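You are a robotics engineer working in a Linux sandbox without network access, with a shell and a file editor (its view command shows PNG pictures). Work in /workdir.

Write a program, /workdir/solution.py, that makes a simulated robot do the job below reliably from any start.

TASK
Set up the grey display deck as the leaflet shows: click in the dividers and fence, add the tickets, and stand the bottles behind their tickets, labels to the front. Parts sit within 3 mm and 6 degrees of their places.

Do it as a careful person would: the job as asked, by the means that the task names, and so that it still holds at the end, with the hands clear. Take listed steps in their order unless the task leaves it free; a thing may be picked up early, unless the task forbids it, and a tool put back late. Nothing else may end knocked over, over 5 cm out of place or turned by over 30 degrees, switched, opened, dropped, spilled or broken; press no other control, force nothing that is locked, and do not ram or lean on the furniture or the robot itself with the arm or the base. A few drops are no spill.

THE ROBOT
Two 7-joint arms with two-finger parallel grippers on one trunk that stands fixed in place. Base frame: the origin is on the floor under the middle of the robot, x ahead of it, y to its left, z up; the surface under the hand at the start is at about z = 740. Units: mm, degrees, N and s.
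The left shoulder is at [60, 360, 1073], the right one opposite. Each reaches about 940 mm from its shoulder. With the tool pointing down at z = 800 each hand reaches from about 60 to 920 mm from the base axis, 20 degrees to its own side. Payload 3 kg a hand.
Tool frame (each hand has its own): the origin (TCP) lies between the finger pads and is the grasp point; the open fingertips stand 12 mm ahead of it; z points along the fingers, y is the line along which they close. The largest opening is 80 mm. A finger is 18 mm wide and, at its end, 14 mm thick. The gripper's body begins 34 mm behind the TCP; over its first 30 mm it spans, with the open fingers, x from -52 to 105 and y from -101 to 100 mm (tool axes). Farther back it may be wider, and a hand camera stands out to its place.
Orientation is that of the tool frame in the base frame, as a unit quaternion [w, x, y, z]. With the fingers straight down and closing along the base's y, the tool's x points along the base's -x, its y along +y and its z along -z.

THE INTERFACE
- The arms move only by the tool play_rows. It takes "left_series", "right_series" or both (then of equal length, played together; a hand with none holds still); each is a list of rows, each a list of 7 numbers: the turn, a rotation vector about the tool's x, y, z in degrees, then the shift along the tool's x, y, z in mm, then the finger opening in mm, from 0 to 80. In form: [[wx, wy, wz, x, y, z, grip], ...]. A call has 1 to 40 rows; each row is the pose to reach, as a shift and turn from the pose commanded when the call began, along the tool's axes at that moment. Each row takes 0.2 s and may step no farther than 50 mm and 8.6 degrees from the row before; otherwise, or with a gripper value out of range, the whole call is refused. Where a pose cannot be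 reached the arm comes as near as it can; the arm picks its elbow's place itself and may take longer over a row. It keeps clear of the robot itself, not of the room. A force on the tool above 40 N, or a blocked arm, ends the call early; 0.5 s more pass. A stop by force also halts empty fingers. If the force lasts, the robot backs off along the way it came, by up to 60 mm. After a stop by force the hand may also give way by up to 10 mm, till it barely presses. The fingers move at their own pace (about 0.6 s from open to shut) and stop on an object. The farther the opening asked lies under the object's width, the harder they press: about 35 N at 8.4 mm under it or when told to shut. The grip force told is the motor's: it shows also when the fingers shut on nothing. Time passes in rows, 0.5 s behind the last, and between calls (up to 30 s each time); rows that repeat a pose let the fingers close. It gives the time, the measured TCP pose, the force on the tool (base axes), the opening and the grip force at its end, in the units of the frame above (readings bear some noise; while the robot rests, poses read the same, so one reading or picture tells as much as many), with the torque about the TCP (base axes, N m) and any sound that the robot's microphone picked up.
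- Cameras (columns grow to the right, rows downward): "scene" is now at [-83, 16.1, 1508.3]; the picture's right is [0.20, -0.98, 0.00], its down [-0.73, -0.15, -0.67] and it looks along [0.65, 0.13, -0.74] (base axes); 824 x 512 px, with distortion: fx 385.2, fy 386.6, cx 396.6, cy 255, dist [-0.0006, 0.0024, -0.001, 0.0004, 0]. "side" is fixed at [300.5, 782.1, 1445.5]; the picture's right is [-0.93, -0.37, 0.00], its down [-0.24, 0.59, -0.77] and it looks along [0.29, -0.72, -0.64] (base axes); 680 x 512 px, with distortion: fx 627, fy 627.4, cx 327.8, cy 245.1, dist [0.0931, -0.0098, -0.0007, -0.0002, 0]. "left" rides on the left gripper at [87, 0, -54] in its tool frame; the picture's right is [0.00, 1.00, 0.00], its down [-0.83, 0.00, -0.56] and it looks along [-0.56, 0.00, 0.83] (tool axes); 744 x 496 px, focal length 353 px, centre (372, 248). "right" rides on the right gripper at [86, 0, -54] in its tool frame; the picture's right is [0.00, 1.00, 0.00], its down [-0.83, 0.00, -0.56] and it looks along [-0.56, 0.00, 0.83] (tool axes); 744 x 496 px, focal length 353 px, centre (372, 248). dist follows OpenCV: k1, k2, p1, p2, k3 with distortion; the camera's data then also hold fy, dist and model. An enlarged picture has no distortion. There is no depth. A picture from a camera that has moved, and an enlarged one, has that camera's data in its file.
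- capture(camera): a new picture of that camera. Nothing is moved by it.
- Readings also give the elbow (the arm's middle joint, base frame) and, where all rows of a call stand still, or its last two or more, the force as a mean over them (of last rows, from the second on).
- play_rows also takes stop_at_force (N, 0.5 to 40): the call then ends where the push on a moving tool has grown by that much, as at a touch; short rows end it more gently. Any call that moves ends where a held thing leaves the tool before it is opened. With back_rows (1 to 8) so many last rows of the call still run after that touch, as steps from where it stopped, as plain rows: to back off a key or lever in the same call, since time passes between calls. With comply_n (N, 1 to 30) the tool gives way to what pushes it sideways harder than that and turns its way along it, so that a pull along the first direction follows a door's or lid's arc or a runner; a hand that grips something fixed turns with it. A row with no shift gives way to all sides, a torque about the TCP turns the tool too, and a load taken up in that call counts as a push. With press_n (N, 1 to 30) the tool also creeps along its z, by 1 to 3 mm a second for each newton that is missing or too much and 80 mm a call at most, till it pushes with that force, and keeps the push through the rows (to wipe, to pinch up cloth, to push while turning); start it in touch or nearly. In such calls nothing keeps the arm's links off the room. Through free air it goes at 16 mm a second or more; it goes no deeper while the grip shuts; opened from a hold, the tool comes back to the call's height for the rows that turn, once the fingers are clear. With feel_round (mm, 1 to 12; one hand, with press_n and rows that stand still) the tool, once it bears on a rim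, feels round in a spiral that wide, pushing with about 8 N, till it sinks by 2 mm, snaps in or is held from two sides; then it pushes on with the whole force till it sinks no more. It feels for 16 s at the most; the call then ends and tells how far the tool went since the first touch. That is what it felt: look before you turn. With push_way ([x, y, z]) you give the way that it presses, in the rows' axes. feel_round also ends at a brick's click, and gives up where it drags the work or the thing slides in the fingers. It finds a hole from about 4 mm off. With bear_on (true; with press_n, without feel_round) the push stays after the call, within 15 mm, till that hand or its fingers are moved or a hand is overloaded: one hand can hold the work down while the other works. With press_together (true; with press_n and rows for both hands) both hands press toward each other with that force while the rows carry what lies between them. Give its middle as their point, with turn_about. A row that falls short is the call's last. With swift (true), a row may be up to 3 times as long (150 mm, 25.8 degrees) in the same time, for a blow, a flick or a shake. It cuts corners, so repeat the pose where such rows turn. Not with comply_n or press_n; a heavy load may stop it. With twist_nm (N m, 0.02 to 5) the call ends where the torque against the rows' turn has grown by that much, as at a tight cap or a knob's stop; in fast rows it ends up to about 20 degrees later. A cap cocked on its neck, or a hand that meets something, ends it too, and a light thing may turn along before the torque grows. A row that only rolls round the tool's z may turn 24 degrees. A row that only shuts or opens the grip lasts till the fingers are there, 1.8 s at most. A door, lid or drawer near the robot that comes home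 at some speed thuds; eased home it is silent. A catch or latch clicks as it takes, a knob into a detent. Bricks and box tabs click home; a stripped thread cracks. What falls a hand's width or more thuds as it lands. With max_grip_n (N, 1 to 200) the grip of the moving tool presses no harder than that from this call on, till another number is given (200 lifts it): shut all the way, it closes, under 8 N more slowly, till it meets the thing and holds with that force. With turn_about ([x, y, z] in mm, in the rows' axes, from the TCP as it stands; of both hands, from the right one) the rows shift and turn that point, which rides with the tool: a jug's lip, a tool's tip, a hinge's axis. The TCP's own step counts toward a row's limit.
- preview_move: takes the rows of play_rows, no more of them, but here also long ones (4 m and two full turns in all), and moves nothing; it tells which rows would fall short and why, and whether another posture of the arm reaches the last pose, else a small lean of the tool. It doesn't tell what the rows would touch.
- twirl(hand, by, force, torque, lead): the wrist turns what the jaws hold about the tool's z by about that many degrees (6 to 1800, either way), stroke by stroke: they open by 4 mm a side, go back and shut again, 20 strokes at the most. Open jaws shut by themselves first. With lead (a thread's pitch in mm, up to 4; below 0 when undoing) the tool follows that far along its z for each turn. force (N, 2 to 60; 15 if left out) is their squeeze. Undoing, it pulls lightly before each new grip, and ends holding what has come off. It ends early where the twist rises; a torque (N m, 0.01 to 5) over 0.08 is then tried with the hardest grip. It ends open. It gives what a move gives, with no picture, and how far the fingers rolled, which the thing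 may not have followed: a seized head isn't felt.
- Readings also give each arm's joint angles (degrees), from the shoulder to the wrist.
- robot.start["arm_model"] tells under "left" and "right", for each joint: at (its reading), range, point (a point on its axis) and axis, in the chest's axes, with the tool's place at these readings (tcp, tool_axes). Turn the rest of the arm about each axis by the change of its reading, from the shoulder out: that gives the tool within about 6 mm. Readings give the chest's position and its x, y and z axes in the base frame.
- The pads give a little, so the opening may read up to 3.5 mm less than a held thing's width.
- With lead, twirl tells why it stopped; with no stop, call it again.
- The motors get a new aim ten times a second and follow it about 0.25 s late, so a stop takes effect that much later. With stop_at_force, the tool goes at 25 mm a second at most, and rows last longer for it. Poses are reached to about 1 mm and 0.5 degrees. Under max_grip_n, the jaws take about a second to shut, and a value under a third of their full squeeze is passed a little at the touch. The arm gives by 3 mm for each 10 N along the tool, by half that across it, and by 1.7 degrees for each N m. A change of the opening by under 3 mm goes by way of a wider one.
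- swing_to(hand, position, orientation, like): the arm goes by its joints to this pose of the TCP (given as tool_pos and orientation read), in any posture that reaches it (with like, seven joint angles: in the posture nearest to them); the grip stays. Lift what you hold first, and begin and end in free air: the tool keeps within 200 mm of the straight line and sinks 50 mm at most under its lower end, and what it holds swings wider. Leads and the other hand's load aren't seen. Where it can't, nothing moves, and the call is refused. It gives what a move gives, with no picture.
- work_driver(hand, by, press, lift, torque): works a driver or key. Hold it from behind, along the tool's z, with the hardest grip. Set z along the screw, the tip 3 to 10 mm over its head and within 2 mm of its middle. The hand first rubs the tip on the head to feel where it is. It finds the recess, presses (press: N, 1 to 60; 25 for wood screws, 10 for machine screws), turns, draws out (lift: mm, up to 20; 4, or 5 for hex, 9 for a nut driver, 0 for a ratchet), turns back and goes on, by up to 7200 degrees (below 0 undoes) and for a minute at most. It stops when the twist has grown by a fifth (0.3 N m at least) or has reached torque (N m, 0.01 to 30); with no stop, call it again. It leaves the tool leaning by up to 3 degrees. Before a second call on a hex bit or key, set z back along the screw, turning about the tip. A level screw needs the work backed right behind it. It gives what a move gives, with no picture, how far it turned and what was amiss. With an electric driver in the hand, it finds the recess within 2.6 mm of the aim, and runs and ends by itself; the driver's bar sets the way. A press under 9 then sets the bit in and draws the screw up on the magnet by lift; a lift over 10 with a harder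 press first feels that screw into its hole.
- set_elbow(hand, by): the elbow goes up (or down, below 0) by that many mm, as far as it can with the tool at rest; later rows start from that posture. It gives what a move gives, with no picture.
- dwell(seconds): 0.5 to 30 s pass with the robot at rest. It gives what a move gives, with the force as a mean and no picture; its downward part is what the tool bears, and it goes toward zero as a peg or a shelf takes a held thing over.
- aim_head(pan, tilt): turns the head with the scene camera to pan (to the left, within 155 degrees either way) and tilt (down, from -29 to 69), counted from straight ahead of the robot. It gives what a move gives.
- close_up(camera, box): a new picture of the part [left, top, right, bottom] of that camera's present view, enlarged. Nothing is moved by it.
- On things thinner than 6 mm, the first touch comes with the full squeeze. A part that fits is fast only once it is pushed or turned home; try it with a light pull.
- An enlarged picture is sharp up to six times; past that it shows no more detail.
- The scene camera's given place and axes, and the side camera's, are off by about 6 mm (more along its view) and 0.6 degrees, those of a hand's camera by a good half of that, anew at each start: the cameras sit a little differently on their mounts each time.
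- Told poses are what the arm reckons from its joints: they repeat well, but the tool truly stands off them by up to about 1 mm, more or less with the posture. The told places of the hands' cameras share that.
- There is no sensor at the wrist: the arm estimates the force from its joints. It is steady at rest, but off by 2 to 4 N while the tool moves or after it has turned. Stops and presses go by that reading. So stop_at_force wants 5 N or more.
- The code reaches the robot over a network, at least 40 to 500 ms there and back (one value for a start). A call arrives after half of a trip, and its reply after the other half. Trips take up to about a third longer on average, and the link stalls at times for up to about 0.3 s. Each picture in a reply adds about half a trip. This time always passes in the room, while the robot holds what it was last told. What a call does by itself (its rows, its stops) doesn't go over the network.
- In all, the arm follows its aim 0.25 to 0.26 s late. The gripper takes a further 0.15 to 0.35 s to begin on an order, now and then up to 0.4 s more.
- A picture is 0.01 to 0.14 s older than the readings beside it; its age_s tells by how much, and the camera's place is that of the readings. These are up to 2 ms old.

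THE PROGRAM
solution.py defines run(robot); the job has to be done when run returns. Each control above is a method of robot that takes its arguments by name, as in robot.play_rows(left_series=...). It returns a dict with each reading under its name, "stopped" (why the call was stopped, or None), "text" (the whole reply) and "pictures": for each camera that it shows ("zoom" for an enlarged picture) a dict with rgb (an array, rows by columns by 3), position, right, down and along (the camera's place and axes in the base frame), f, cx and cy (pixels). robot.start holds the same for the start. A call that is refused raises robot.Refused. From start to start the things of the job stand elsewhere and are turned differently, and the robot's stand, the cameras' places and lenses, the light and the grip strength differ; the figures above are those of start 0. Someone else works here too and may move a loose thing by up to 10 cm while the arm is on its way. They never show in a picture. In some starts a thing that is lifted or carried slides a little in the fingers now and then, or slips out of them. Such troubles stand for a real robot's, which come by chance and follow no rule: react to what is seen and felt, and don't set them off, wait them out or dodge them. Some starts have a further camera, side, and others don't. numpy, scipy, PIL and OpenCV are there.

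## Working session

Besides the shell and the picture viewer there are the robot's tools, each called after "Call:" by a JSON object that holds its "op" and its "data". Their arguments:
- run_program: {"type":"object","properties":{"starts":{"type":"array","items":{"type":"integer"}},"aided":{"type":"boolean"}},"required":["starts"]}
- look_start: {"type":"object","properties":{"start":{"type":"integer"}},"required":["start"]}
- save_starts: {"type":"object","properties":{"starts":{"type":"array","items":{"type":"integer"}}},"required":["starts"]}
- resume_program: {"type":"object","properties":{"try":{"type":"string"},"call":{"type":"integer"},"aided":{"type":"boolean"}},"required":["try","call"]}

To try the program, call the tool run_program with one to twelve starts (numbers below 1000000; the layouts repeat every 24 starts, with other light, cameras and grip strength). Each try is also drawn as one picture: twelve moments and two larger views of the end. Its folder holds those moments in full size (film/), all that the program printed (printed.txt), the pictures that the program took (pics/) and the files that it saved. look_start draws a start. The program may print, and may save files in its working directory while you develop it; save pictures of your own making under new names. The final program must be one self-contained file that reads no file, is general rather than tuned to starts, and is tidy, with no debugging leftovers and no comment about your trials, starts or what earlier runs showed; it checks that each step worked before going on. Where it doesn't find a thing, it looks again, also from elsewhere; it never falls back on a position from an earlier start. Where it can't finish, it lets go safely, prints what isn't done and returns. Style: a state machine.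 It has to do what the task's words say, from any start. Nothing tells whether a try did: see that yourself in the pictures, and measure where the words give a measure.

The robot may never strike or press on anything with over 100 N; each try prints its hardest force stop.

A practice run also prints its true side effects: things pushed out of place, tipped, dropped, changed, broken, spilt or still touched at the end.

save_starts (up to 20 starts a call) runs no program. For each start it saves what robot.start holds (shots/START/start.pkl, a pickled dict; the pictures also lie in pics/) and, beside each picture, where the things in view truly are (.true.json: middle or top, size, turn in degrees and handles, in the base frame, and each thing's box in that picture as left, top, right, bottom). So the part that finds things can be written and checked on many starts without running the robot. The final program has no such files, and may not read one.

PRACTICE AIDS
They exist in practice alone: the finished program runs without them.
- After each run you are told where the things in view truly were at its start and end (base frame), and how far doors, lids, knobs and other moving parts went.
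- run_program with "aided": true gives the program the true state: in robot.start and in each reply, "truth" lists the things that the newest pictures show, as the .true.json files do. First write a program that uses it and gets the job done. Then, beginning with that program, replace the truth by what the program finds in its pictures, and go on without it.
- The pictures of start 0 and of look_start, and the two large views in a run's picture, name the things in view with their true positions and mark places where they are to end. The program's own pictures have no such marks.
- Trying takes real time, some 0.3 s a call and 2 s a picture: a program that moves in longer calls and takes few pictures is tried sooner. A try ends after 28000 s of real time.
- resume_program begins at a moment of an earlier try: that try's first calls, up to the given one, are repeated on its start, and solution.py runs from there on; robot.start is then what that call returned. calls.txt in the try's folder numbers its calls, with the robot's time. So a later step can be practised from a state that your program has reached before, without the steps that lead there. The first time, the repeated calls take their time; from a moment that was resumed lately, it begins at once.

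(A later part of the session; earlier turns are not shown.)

```bash
cd /workdir && ls && wc -l src/* && cat build.sh
```

```text
bak
build.sh
pics
runs
shots
solution.py
src
start0
tmp
    96 src/a_geometry.py
   234 src/b_shapes.py
   208 src/c_vision.py
    48 src/cc_colours.py
    74 src/d_kinematics.py
   106 src/dd_world.py
   266 src/e_arm.py
    93 src/f_find.py
   161 src/g_search.py
   146 src/gg_hunt.py
    86 src/h_facing.py
   398 src/i_plan.py
   615 src/j_job.py
  2531 total
#!/bin/bash
# build.sh         : src/*.py + dev harness (trace.txt, log.txt, states/) -> solution.py, tmp/sol.py
# build.sh FILE    : ... + FILE after the harness
# build.sh final   : src/*.py with note(...) lines stripped -> solution.py
cd /workdir
if [ "$1" = final ]; then cat $(LC_ALL=C ls src/*.py) | grep -v '^ *note(' > solution.py
else cat $(LC_ALL=C ls src/*.py) tmp/dev.py $1 > solution.py; (cat $(LC_ALL=C ls src/*.py) tmp/dev.py; echo 'def note(*a): print(*a) if VERBOSE else None'; echo 'VERBOSE = []') > tmp/sol.py; fi
```

```bash
cd /workdir && mkdir -p bak/06 && cp src/* bak/06/ && sed -n 1,420p src/j_job.py
```

```text
# ----------------------------------------------------------------------------
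# The job
# ----------------------------------------------------------------------------

@dataclass(eq=False)
class Step:
    title: str
    stage: int       # steps of one stage may be done in any order
    kind: Kind
    place: Pose      # in the deck's frame
    thing: Thing = None
    done: bool = False
    failures: int = 0


def leaflet_steps(lanes):
    seat, sides = -PlateShape.FOOT_HEIGHT, DECK.LANE * np.array([1, 0, -1])
    steps = [Step(f"the {name} divider", 0, DIVIDER_KIND, Pose.level(DECK.DIVIDER_X, side * DECK.LANE / 2, seat, 180))
             for name, side in (("left", 1), ("right", -1))]
    steps += [Step("the fence", 1, FENCE_KIND, Pose.level(DECK.FENCE_X, 0, seat, 90))]
    steps += [Step(f"the {product} ticket", 2, TICKET_KINDS[product], Pose.level(DECK.TICKET_X, y, seat, -90))
              for product, y in zip(lanes, sides)]
    for stage, row, x in ((3, "back", DECK.BACK_ROW_X), (4, "front", DECK.FRONT_ROW_X)):
        steps += [Step(f"the {row} {product} bottle", stage, BOTTLE_KINDS[product], Pose.level(x, y, 0, 180))
                  for product, y in zip(lanes, sides)]
    return steps


class Job:
    """A state machine: each state is a method that does one thing, checks it and returns the next state."""
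    TABLE_GUESS = 740.0
    PATIENCE = 14    # troubles in a row

    def __init__(self, robot):
        self.link, self.world = Link(robot), World(self.TABLE_GUESS)
        self.arms = [Arm(self.link, self.world, side) for side in ("left", "right")]
        self.arms[0].other, self.arms[1].other = self.arms[::-1]
        self.head = Camera(self.link, "scene", robot.start["pictures"]["scene"])
        self.steps, self.step, self.move, self.views = [], None, None, []
        self.missing, self.last_seen, self.aim, self.troubles = [], None, None, 0

    def run(self, state):
        while state:
            try:
                state = state()
            except (Trouble, self.link.robot.Refused) as trouble:
                note(f"{state.__name__}: {trouble}")
                state = self.after_trouble(state)

    def after_trouble(self, state):
        self.troubles += 1
        if state == self.give_up:
            return self.report
        if self.troubles > self.PATIENCE:
            return self.give_up
        return self.recover if self.steps else self.turn_head

    def use(self, arm):
        for other in self.arms:
            if other is not arm:
                other.park()
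        return arm

    def nearer_arm(self, point):
        return self.use(min(self.arms, key=lambda arm: np.linalg.norm(arm.chain.points[0] - point)))

    # Getting to know the table

    def find_deck(self):
        self.use(None)
        world, views = self.world, [self.head.look()]
        deck = find_deck(views[0], world.table)
        if deck is None:
            raise Trouble("the deck is not in sight")
        views += [self.head.look(deck.place(lattice((-240, 320), ys, (-18, 40)))) for ys in ((-110, 480), (-420, 130))]
        deck = slide(views, DECK, deck, 16, 2, range(-6, 7))[0]
        world.deck = refine(views, DECK, deck, (5, 5, 0, 0, 0, 2))[0]
        world.leaflet = find_leaflet(views, world.deck)
        if world.leaflet is None:
            raise Trouble("the leaflet is not in sight")
        self.views = views[1:]
        return self.survey

    def turn_head(self):
        pan, tilt = ((5, 48), (-20, 48), (25, 48), (0, 36))[(self.troubles - 1) % 4]
        self.link("aim_head", pan=pan, tilt=tilt)
        return self.find_deck

    def survey(self):
        """Each hand looks over its side of the table; the deck in these views tells how its camera sits."""
        world, seen = self.world, {}
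        for arm in sorted(self.arms, key=lambda arm: -np.linalg.norm(arm.chain.points[0] - world.deck.p)):
            self.use(arm)
            views = [arm.look_from(world.deck.place((x, y * arm.sign, 0)), distance, [-arm.sign * yaw])
                     for x, y, distance, yaw in ((0, 260, 420, -30), (30, 0, 400, -40), (70, 0, 330, 30),
                                                 (70, 0, 380, 100), (70, 0, 330, 170), (60, 240, 400, 80))]
            seen[arm] = [view for view in views if view]
        rough = calibrate(seen[arm], world.deck)
        if rough is None:
            raise Trouble("the hand camera does not show the deck well")
        floor = self.feel_floor(arm, rough)
        decks = [calibrate(views, world.deck, floor) for views in seen.values()]
        if None in decks:
            raise Trouble("the hand camera does not show the deck well")
        world.deck, world.table = between(*decks, 0.5), floor - DECK.HEIGHT
        note("deck", world.deck.six(), decks[0].p - decks[1].p)
        self.use(None)
        view = self.head.look(corners(DECK, world.deck))
        deck, share = deck_in(view, world.deck)
        note("anchor", share)
        if share < 0.5:
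            raise Trouble("the head camera does not show the deck well")
        view.mount.error = view.told.inverse() @ world.deck @ deck.inverse() @ view.pose
        self.views += [view for views in seen.values() for view in views]
        return self.read_leaflet

    def feel_floor(self, arm, deck):
        spot = pointing_down(deck.place((68, 0, HandShape.TIP)), deck.yaw)
        arm.opening = 0.0
        arm.travel(spot.shifted(Z * 70))
        arm.move(spot.shifted(Z * 12))
        touched = arm.touch(24)
        if touched:
            arm.press(max(8 + arm.idle_push, 4), 5)
        floor = arm.pose.p[2] - HandShape.TIP - 0.3
        note("floor", floor, deck.p[2], arm.idle_push, arm.reading("force"))
        arm.move(spot.shifted(Z * 70))
        if not touched or abs(floor - deck.p[2]) > 9:
            raise Trouble("the fingers did not find the deck's floor")
        return floor

    def read_leaflet(self):
        world = self.world
        world.leaflet = find_leaflet(self.views, world.deck) or world.leaflet
        plan = plan_points(world.leaflet).reshape(-1, 3)
        lanes = read_lanes(self.head.look(np.vstack([plan - 60, plan + 60])), world.leaflet)
        if lanes is None:
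            raise Trouble("the leaflet's plan cannot be read")
        self.steps = leaflet_steps(lanes)
        self.missing = [step.kind for step in self.steps]
        centre, reach = world.deck.place((60, 20, 0))[:2], (340, 520)
        patch = Patch(self.views, world.table, centre - reach, centre + reach, world.bodies())
        for thing in find_parts(patch, self.missing, world.bodies()):
            self.found(thing)
        world.map = TableMap(patch, world.loose)
        self.views, self.troubles = [], 0
        return self.choose

    def found(self, thing):
        self.missing.remove(thing.kind)
        self.world.loose.append(thing)

    def loosen(self, thing):
        """A part that was in its place has to be put there again."""
        for step in self.steps:
            if step.thing is thing and step.done:
                step.done = False
                self.world.placed.remove(thing)
                self.world.loose.append(thing)

    def lose(self, thing):
        self.loosen(thing)
        self.world.loose.remove(thing)
        self.missing.append(thing.kind)

    def look_round(self, centre, yaws):
        """Pictures of the table round a point, from the nearer hand at these headings and from the head."""
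        arm = self.nearer_arm(centre)
        out = heading(-arm.chain.inward(centre))
        views = [arm.look_from(centre, 350, [out + yaw, out + yaw + 20, out + yaw - 20]) for yaw in yaws]
        self.use(None)
        views.append(self.head.look(centre + lattice((-200, 200), (-200, 200), (0, 100))))
        return [view for view in views if view]

    def search(self, kind, views, centre, others):
        """The pose of such a part round the centre, and how well it is borne out; None if there is none."""
        merit, share, pose = Hunt(kind, views, others, centre - (180, 180, 0), centre + (180, 180, 130)).find()
        note("  hunt", kind.name, "%.2f %.2f" % (merit, share), middle(kind.shape, pose), TRUE(Thing(kind, pose), pose))
        points = pose.place(kind.shape.skin)
        rests = min([points[:, 2].min() - self.world.table - 30] + [shape.distance(at.local(points)).min() for shape, at in others]) < 5
        if rests and share > (0.38 if kind.shape is BOTTLE else 0.52) and merit * share > (0.13 if kind.shape is TICKET else 0.23):
            return face(views, kind.shape, self.world.at_rest(kind.shape, pose), others)[0], share
        return None, 0.0

    def hunt(self, views, centre):
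        """Add those of the missing parts that the views show round the centre."""
        for kind in list(self.missing):
            pose, _ = self.search(kind, views, centre, self.world.bodies())
            if pose:
                self.found(Thing(kind, pose))

    def check_parts(self, views, centre):
        """See that the parts round the centre are still where they were."""
        world = self.world
        for thing in world.loose + world.placed:
            others, slotted = world.bodies(without=thing), thing in world.placed and thing.shape is not BOTTLE
            if np.abs(thing.pose.p - centre).max() < 170 and len(showing(views, thing.shape, thing.pose, others)) > 1:
                pose, share = settle(views, thing.shape, thing.pose, others, 3)
                note("  still", thing.kind.name, "%.2f" % share, (thing.pose.inverse() @ pose).six())
                if share < 0.5:
                    elsewhere, better = self.search(thing.kind, views, centre, others)
                    pose, share = (elsewhere, better) if better > share + 0.15 else (pose, share)
                if share < (0.25 if slotted else 0.4):
                    self.lose(thing)
                elif steps_between(thing.pose, pose, 4 if slotted else 2.2, 4) > 1:
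                    self.loosen(thing)
                    thing.pose = pose

    def look_again(self):
        """Look round the place of a mishap, and for parts that are still missing all over the table."""
        world = self.world
        centres = list(world.deck.place(lattice((-130, 150), (0, 300, -300), [-DECK.HEIGHT])))
        if self.last_seen is not None:
            centres.append(np.array([*self.last_seen[:2], world.table]))
            centres.sort(key=lambda centre: np.linalg.norm(centre - self.last_seen))
        for centre in centres:
            views = self.look_round(centre, np.array([-90, 0, 90]) + 25 * (self.troubles % 3 - 1))
            self.hunt(views, centre)
            known = len(world.bodies())
            self.check_parts(views, centre)
            if len(world.bodies()) < known:
                self.hunt(views, centre)
            if not self.missing:
                self.last_seen = None
                return self.choose
        raise Trouble(f"the {self.missing[0].name} is nowhere to be seen")

    # Moving one part

    def goal(self, step):
        return self.world.deck @ step.place

    def planners(self, step, thing):
        goals = [self.goal(step)] + [self.goal(step) @ HALF_TURN] * (step.kind is FENCE_KIND)
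        return [Planner(self.world, self.arms, thing, goal) for goal in goals]

    def choose(self):
        """The next move: clear the deck of strays, go on with the present step, or take the easiest next one."""
        world, left = self.world, [step for step in self.steps if not step.done]
        if self.missing or self.last_seen is not None:
            return self.look_again
        if not left:
            return self.finish
        due = [step for step in left if step.stage == left[0].stage]
        due = [self.step] if self.step in due else due
        pairs = [(step, thing) for step in due for thing in ([step.thing] if step.thing in world.loose else world.loose)
                 if thing.kind is step.kind]
        strays = [(next(step for step in due + left if step.kind is thing.kind), thing)
                  for thing in world.loose if world.off_deck(thing) < 4]
        options = [(move.cost - 4 * (world.off_deck(thing) < 40), step, move) for step, thing in strays or pairs
                   for planner in self.planners(step, thing) for move in [planner.next_move(step in due)] if move]
        options = options or [(move.cost, step, move) for step, thing in strays or pairs
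                              for move in [self.planners(step, thing)[0].shove()] if move]
        if not options:
            thing = (strays or pairs)[self.troubles % len(strays or pairs)][1]
            self.last_seen = middle(thing.shape, thing.pose)
            self.lose(thing)
            world.failed_grasps.clear()
            raise Trouble(f"there is no way to take the {thing.kind.name}")
        _, step, self.move = min(options, key=lambda option: option[0])
        if step in due:
            self.step, step.thing = step, self.move.thing
        m = self.move
        note("==", step.title, m.arm.side, "cost %.1f" % m.cost, "grasp", m.grasp.pose.p, m.grasp.width, "skew", m.grasp.skew, "tilt %.0f" % (180 - (m.thing.pose @ m.grasp.entry).lean), "to", m.target.p, "%.0f" % m.target.yaw, "relay" * bool(m.relay))
        return self.approach

    def sight(self, arm, thing, span, earlier=()):
        """Bring a loose thing's pose up to date from where the hand is."""
        views, others = [arm.look(), *earlier], self.world.bodies(without=thing)
        pose, _ = settle(views, thing.shape, thing.pose, others, span)
        share = borne_out(views[:1], thing.shape, pose, others)
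        note(" sight %.2f" % share, (thing.pose.inverse() @ pose).six(), TRUE(thing, pose))
        if share < 0.45:
            raise Trouble(f"the {thing.kind.name} is not where it was")
        thing.pose = pose
        return views

    def approach(self):
        """Look at the part from over it, and bring the open fingers round it."""
        arm, thing, grasp = self.use(self.move.arm), self.move.thing, self.move.grasp
        arm.opening = grasp.opening
        extent = np.ptp(thing.pose.place(thing.shape.skin)[:, :2], axis=0).max()
        arm.travel(thing.pose @ grasp.entry @ Pose(-Z * (60 + extent / 3)))
        views = self.sight(arm, thing, 10)
        arm.move(thing.pose @ grasp.entry @ Pose(-Z * (22 + grasp.width / 3)))
        self.sight(arm, thing, 3, views)
        entry = thing.pose @ grasp.entry
        if not grasp.by_touch:
            if arm.creep(entry, 9):
                raise Trouble(f"the fingers met something on their way round the {thing.kind.name}")
            return self.take
        touched = arm.creep(entry @ Pose(-Z * 8), 9) or arm.touch(18)
        deeper = entry.local(arm.pose.p)[2]
        note(" touched", touched, "%.1f" % deeper, arm.reading("force"))
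        if not touched or grasp.width and deeper < -6:
            raise Trouble(f"the fingertips did not come to rest on the {thing.kind.name}")
        thing.pose = thing.pose.shifted(entry.R[:, 2] * deeper)
        return self.take if grasp.width else self.drag

    def drag(self):
        arm, thing, target = self.move.arm, self.move.thing, self.move.target
        shift = (target.p - thing.pose.p) * (1, 1, 0)
        count = int(np.linalg.norm(shift) / 3) + 1
        rows = [Pose()] * 3 + [Pose(shift @ arm.pose.R * (i + 1) / count) for i in range(count)]
        reply = arm.play(rows, press_n=max(8 + arm.idle_push, 4), stop_at_force=18)
        note(" dragged", shift, reply["stopped"], arm.reading("force"))
        arm.move(arm.pose.shifted(Z * 40), step_mm=20)
        self.remember_grasp()
        self.last_seen, self.move = middle(thing.shape, target), None
        self.troubles += 1
        self.lose(thing)
        return self.look_again if self.troubles <= self.PATIENCE else self.give_up

    def remember_grasp(self):
        """The same is not tried again while the part stays as it is."""
        thing, grasp = self.move.thing, self.move.grasp
        self.world.failed_grasps.append((middle(thing.shape, thing.pose), thing.pose @ grasp.pose, grasp.width))

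    def close_on(self, move, pose):
        arm, thing, grasp = move.arm, move.thing, move.grasp
        arm.grip(0)
        note(" gap", arm.gap, (pose @ grasp.entry).local(arm.pose.p))
        if not -3 < arm.gap - grasp.width < 1.5 + abs(grasp.skew) / 3:
            raise Trouble(f"the fingers did not close on the {thing.kind.name}")
        offset = (arm.pose.inverse() @ pose).p - grasp.entry.inverse().p
        arm.held, arm.hold = thing, grasp.pose.inverse().shifted(offset * (1, 0, 1))

    def take(self):
        arm = self.move.arm
        self.close_on(self.move, self.move.thing.pose)
        arm.check(arm.move(arm.pose.shifted(Z * 30), step_mm=20))
        self.check_hold()
        return self.carry

    def check_hold(self):
        arm = self.move.arm
        if abs(arm.gap - self.move.grasp.width) > 3:
            raise Trouble(f"the {arm.held.kind.name} slipped out of the fingers")

    def look_at_deck(self, arm, thing, pose):
        """Pictures of a part at the deck from the hand and the head, in the arm's own reckoning, which is a
        little off: the deck in the hand's picture tells by how much, and so where the arm has to aim."""
        world, near = self.world, arm.look()
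        others = world.bodies(without=thing)[1:] + [(thing.shape, pose)]
        deck, share = refine([near], DECK, world.deck, (2, 2, 0.7, 0.15, 0.15, 0.3), others, (3, 2, 1.2, 0.8))
        note("  deck %.2f" % share, (world.deck.inverse() @ deck).six())
        if share < 0.4:
            raise Trouble("the hand camera does not show the deck well")
        shift = deck @ world.deck.inverse()
        far = self.head.look(corners(thing.shape, pose, 20), blockers=[(hand(arm.gap), arm.pose)])
        far.mount = Mount(far.told.inverse() @ shift @ far.pose)
        self.aim = shift @ self.move.target
        return [near, far]

    def measure_hold(self):
        """See how the part sits in the fingers."""
        self.check_hold()
        arm = self.move.arm
        shape, tool, others = arm.held.shape, arm.pose, self.world.bodies(without=arm.held)
        views = self.look_at_deck(arm, arm.held, tool @ arm.hold)
        pose, share = fit_held(views, shape, tool @ arm.hold, tool, others)
        note("  kept %.2f" % share, ((tool @ arm.hold).inverse() @ pose).six(), TRUE(arm.held, self.move.target @ self.aim.inverse() @ pose))
        if share < 0.45:
            raise Trouble(f"the {arm.held.kind.name} does not sit well in the fingers")
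        if shape is BOTTLE:
            turned = label_exactly(views, pose, others)
            note("  label", turned)
            if turned is None:
                raise Trouble("the label is not to be seen")
            pose = pose @ Pose(R=turn(Z * turned))
        arm.hold = tool.inverse() @ pose

    def bring(self, height):
        """Put the held part so high over its aim, as exactly as the arm's readings allow."""
        arm, pose = self.move.arm, self.aim.shifted(Z * height)
        for _ in range(3):
            arm.check(arm.move(pose @ arm.hold.inverse(), step_mm=25))
            if steps_between(arm.pose @ arm.hold, pose, 0.6, 0.35) < 1:
                break

    def carry(self):
        arm, target = self.move.arm, self.move.target
        self.aim = target
        if self.move.relay:
            arm.travel(target @ arm.hold.inverse())
            return self.hand_over
        if not self.world.on_deck(target):
            arm.travel(target.shifted(Z * 26) @ arm.hold.inverse())
            return self.set_down
        return self.show if arm.held.shape in (DIVIDER, TICKET) else self.hover

    def show(self):
        """The hand's camera sees a held plate only edgewise: turn it over the deck so that the head sees its face."""
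        arm, shape, head, options = self.move.arm, self.move.thing.shape, self.head.lens, []
        places = [(30, 0, 72), (60, 0, 72)] if shape is DIVIDER else [(0, -10, 52)]
        for place, yaw in itertools.product(places, (30, 45, 60, 75, -30, -45, -60, -75)):
            pose = self.move.target @ Pose.level(*place, yaw)
            tool = pose @ arm.hold.inverse()
            shown = 1 - head.hidden(pose.place(shape.skin), [(hand(arm.gap), tool)]).mean()
            square = abs(unit(head.pose.p - pose.p) @ pose.R[:, 1])
            options.append((5 * (1 - shown) + 3 * max(0.5 - square, 0) + abs(yaw) / 100, tool))
        tool = arm.easiest(options, room=8)
        if tool is not None:
            arm.travel(tool)
            self.measure_hold()
        return self.hover

    def hover(self):
        arm = self.move.arm
        rise = {BOTTLE: (-8, 0, 64), DIVIDER: (-8, 0, 40)}.get(arm.held.shape, (0, 0, 26))
        arm.travel(self.move.target.shifted(self.world.deck.R @ rise) @ arm.hold.inverse())
        if arm.held.shape in (BOTTLE, FENCE):
            self.measure_hold()
        return self.align

    def hand_over(self):
        """The other hand takes the plate by its faces; then the first one lets go and makes way."""
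        giver, relay, thing = self.move.arm, self.move.relay, self.move.thing
        thing.pose, relay.arm.opening = giver.pose @ giver.hold, relay.grasp.opening
        relay.arm.travel(thing.pose @ relay.grasp.pose @ Pose(-Z * 55))
```

```bash
cd /workdir && sed -n 420,620p src/j_job.py
```

```text
        relay.arm.travel(thing.pose @ relay.grasp.pose @ Pose(-Z * 55))
        self.check_hold()
        view, others = relay.arm.look(), [(hand(giver.gap), giver.pose)]
        pose = slide([view], thing.shape, thing.pose, 6, 1.5, range(-9, 10, 3), others, thing.pose.R.T)[0]
        pose = refine([view], thing.shape, pose, (3, 3, 0.5, 3, 0.5, 3), others)[0]
        shares = [borne_out([view], thing.shape, guess, others) for guess in (thing.pose, pose)]
        note(" passing", np.array(shares) * 100, (thing.pose.inverse() @ pose).six(), TRUE(thing, thing.pose), TRUE(thing, pose))
        if shares[1] > max(shares[0], 0.45):
            thing.pose = pose
        if relay.arm.creep(thing.pose @ relay.grasp.pose, 9) or not relay.arm.at(thing.pose @ relay.grasp.pose):
            raise Trouble(f"the {relay.arm.side} hand did not get round the {thing.kind.name}")
        self.close_on(relay, thing.pose)
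        opening, giver.held, self.move = self.move.grasp.opening, None, relay
        giver.grip(opening)
        giver.check(giver.move(giver.pose @ Pose(-Z * 60), step_mm=30))
        self.use(relay.arm)
        self.check_hold()
        return self.carry

    def align(self):
        sunk = self.world.deck.p[2] - self.move.target.p[2]
        self.bring(sunk + 5)
        self.measure_hold()
        self.bring(sunk + 3)
        note("  aim", (self.aim.inverse() @ self.move.arm.pose @ self.move.arm.hold).six())
        return self.set_down if self.move.thing.shape is BOTTLE else self.insert

    def height_left(self):
        arm = self.move.arm
        return (arm.pose @ arm.hold).p[2] - self.aim.p[2]

    def insert(self):
        """Lower a plate's foot into its slot, feeling for the slot if it bears on the rim, and push."""
        arm, self.link.clicked = self.move.arm, False
        met = arm.creep(arm.pose.shifted(-Z * self.height_left()), 9, 2.5)
        note("  lowered", met, "%.1f" % self.height_left(), arm.reading("force"), self.link.clicked)
        if self.height_left() > 5.5 and not self.link.clicked:
            reply = arm.press(18, 4, feel_round=3)
            note("  felt", "%.1f" % self.height_left(), reply["text"].split("first touch")[-1][:24])
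        arm.press(22, 9)
        note("  pressed", "%.1f" % self.height_left(), arm.reading("force"), self.link.clicked)
        if self.height_left() > 5.5 and not self.link.clicked:
            raise Trouble(f"the {arm.held.kind.name} did not go into its slot")
        return self.release

    def set_down(self):
        arm = self.move.arm
        if self.height_left() > 14:
            self.bring(12)
        met = arm.creep(arm.pose.shifted(-Z * (self.height_left() + 1)), 8, 2.0)
        note("  set", met, "%.1f" % self.height_left(), arm.reading("force"))
        self.check_hold()
        return self.release

    def release(self):
        arm, thing, grasp = self.move.arm, self.move.thing, self.move.grasp
        thing.pose, arm.held = self.move.target, None
        arm.grip(grasp.opening)
        arm.check(arm.move(arm.pose @ Pose(-Z * 45), step_mm=30))
        if not self.world.on_deck(thing.pose):
            self.move = None
            if thing.pose.lean > 1:
                self.last_seen = middle(thing.shape, thing.pose)
                self.lose(thing)
            return self.choose
        if thing.shape is BOTTLE:
            return self.inspect_bottle
        return self.inspect_plate if self.link.clicked else self.push_home

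    def push_home(self):
        """Press on the plate's top edge with the shut fingers; where they stop tells whether it is down."""
        arm, shape = self.move.arm, self.move.thing.shape
        tips = Pose(self.aim.place(Z * shape.height), arm.pose.R)
        tips = tips.shifted(tips.p - tips.place(Z * HandShape.TIP) + Z * 9 * abs(tips.R[2, 0]))
        arm.opening = 0.0
        arm.check(arm.move(tips.shifted(Z * 30), tips.shifted(Z * 9), step_mm=20))
        for force in (16, 30):
            arm.press(force, 9)
            proud = arm.pose.p[2] - tips.p[2]
            note("  pushed", "%.1f" % proud, arm.reading("force"), self.link.clicked)
            if proud < 0.8 and (self.link.clicked or shape is TICKET):
                break
        arm.move(tips.shifted(Z * 45), step_mm=20)
        if not -3 < proud < 1.6:
            raise Trouble(f"the {self.move.thing.kind.name} is not down in its slot")
        return self.inspect_plate

    def inspect_plate(self):
        """See from the side that the plate sits level in its slot and faces the right way."""
        arm, thing, world = self.move.arm, self.move.thing, self.world
        others = world.bodies(without=thing)
        vantage = arm.vantage(middle(thing.shape, thing.pose), 190, world.deck.yaw + np.array([45, -45]))
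        if vantage is not None:
            arm.travel(vantage)
        views = self.look_at_deck(arm, thing, self.aim)
        pose, share = fit_held(views, thing.shape, self.aim, self.aim @ pointing_down(Z), others)
        faced, sure = face(views, thing.shape, pose, others)
        note("  inspect %.2f" % share, (self.aim.inverse() @ faced).six(), "%.1f" % sure, TRUE(thing, self.move.target @ self.aim.inverse() @ pose))
        if share < 0.45 or steps_between(self.aim, faced if sure > 0.3 else pose, 2.8, 3) > 1:
            raise Trouble(f"the {thing.kind.name} does not sit right")
        return self.tick_off

    def inspect_bottle(self):
        """See from the front that the bottle stands on its place, label to the front."""
        arm, thing, world = self.move.arm, self.move.thing, self.world
        others = world.bodies(without=thing)
        arm.check(arm.move(arm.pose.shifted(world.deck.R @ (-110, 0, 0))))
        views = self.look_at_deck(arm, thing, self.aim)
        pose = slide(views, BOTTLE, self.aim, 6, 1, others=others)[0]
        pose = refine(views, BOTTLE, pose, (3, 3, 0, 0, 0, 0), others)[0]
        pose = pose @ Pose(R=turn(Z * (label_exactly(views, pose, others) or 0)))
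        share = borne_out(views, thing.shape, pose, others)
        note("  inspect %.2f" % share, (self.aim.inverse() @ pose).six(), TRUE(thing, self.move.target @ self.aim.inverse() @ pose))
        if share < 0.45:
            raise Trouble(f"the {thing.kind.name} is not in its place")
        if steps_between(self.aim, pose, 1.2, 2.5) < 1 + 0.3 * self.move.nudges:
            return self.tick_off
        thing.pose = pose
        return self.nudge

    def nudge(self):
        """Take a bottle that stands a little off, and set it right."""
        move = self.move
        arm, tool = move.arm, move.thing.pose @ move.grasp.pose
        move.nudges += 1
        arm.check(arm.move(tool @ Pose(-Z * 45), tool @ Pose(-Z * 24), step_mm=30))
        if move.nudges > 4 or arm.creep(tool, 9):
            raise Trouble(f"the {move.thing.kind.name} cannot be set right")
        self.close_on(move, move.thing.pose)
        self.bring(2)
        return self.set_down

    def tick_off(self):
        self.world.loose.remove(self.move.thing)
        self.world.placed.append(self.move.thing)
        self.world.failed_grasps.clear()
        self.step.done, self.move, self.troubles = True, None, 0
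        return self.choose

    # Troubles, and the end

    def recover(self):
        """A part that is still held is tried again or put aside; else the hands get clear, and it is looked for."""
        move = self.move
        if move is None:
            return self.look_again
        arm, thing = move.arm, move.thing
        if move.relay and arm.held and not arm.other.parked:
            arm.other.withdraw(move.relay.grasp.opening)
            arm.other.park()
        if arm.held and abs(arm.gap - move.grasp.width) < 3:
            arm.move(arm.pose.shifted(Z * 20), step_mm=20)
            move.failures += 1
            return self.carry if move.failures < 2 else self.put_aside
        if not (arm.held and move.grasp.onward):
            self.remember_grasp()
        self.last_seen = middle(thing.shape, arm.pose @ arm.hold if arm.held else thing.pose)
        self.move = None
        self.lose(thing)
        arm.withdraw(move.grasp.opening)
        return self.look_again

    def put_aside(self):
        """Set the held part down on the table, to begin anew after a look at the deck."""
        move = self.move
        planner = self.planners(next(step for step in self.steps if step.kind is move.thing.kind), move.thing)[0]
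        kept = [Move(0, move.thing, move.arm, move.grasp)]
        aside = planner.via(kept) or planner.via_lying(kept)
        if aside is None:
            raise Trouble(f"there is no room to put the {move.thing.kind.name} down")
        self.move, self.last_seen = aside, move.target.p if self.world.on_deck(move.target) else aside.target.p
        return self.carry

    def give_up(self):
        for arm in self.arms:
            if arm.held:
                arm.creep(arm.pose.shifted(-Z * min(self.world.obstacles().height(arm.held.shape, arm.pose @ arm.hold), 170)), 8)
                arm.held = None
                arm.grip(min(arm.gap + 12, 80))
                arm.move(arm.pose @ Pose(-Z * 45), step_mm=30)
        self.use(None)
        return self.report

    def finish(self):
        self.use(None)
        return self.report

    def report(self):
        left = [step.title for step in self.steps if not step.done] if self.steps else ["everything"]
        print("Not done: " + ", ".join(left) if left else "The display is set up.")


def run(robot):
    job = Job(robot)
    job.run(job.find_deck)
```

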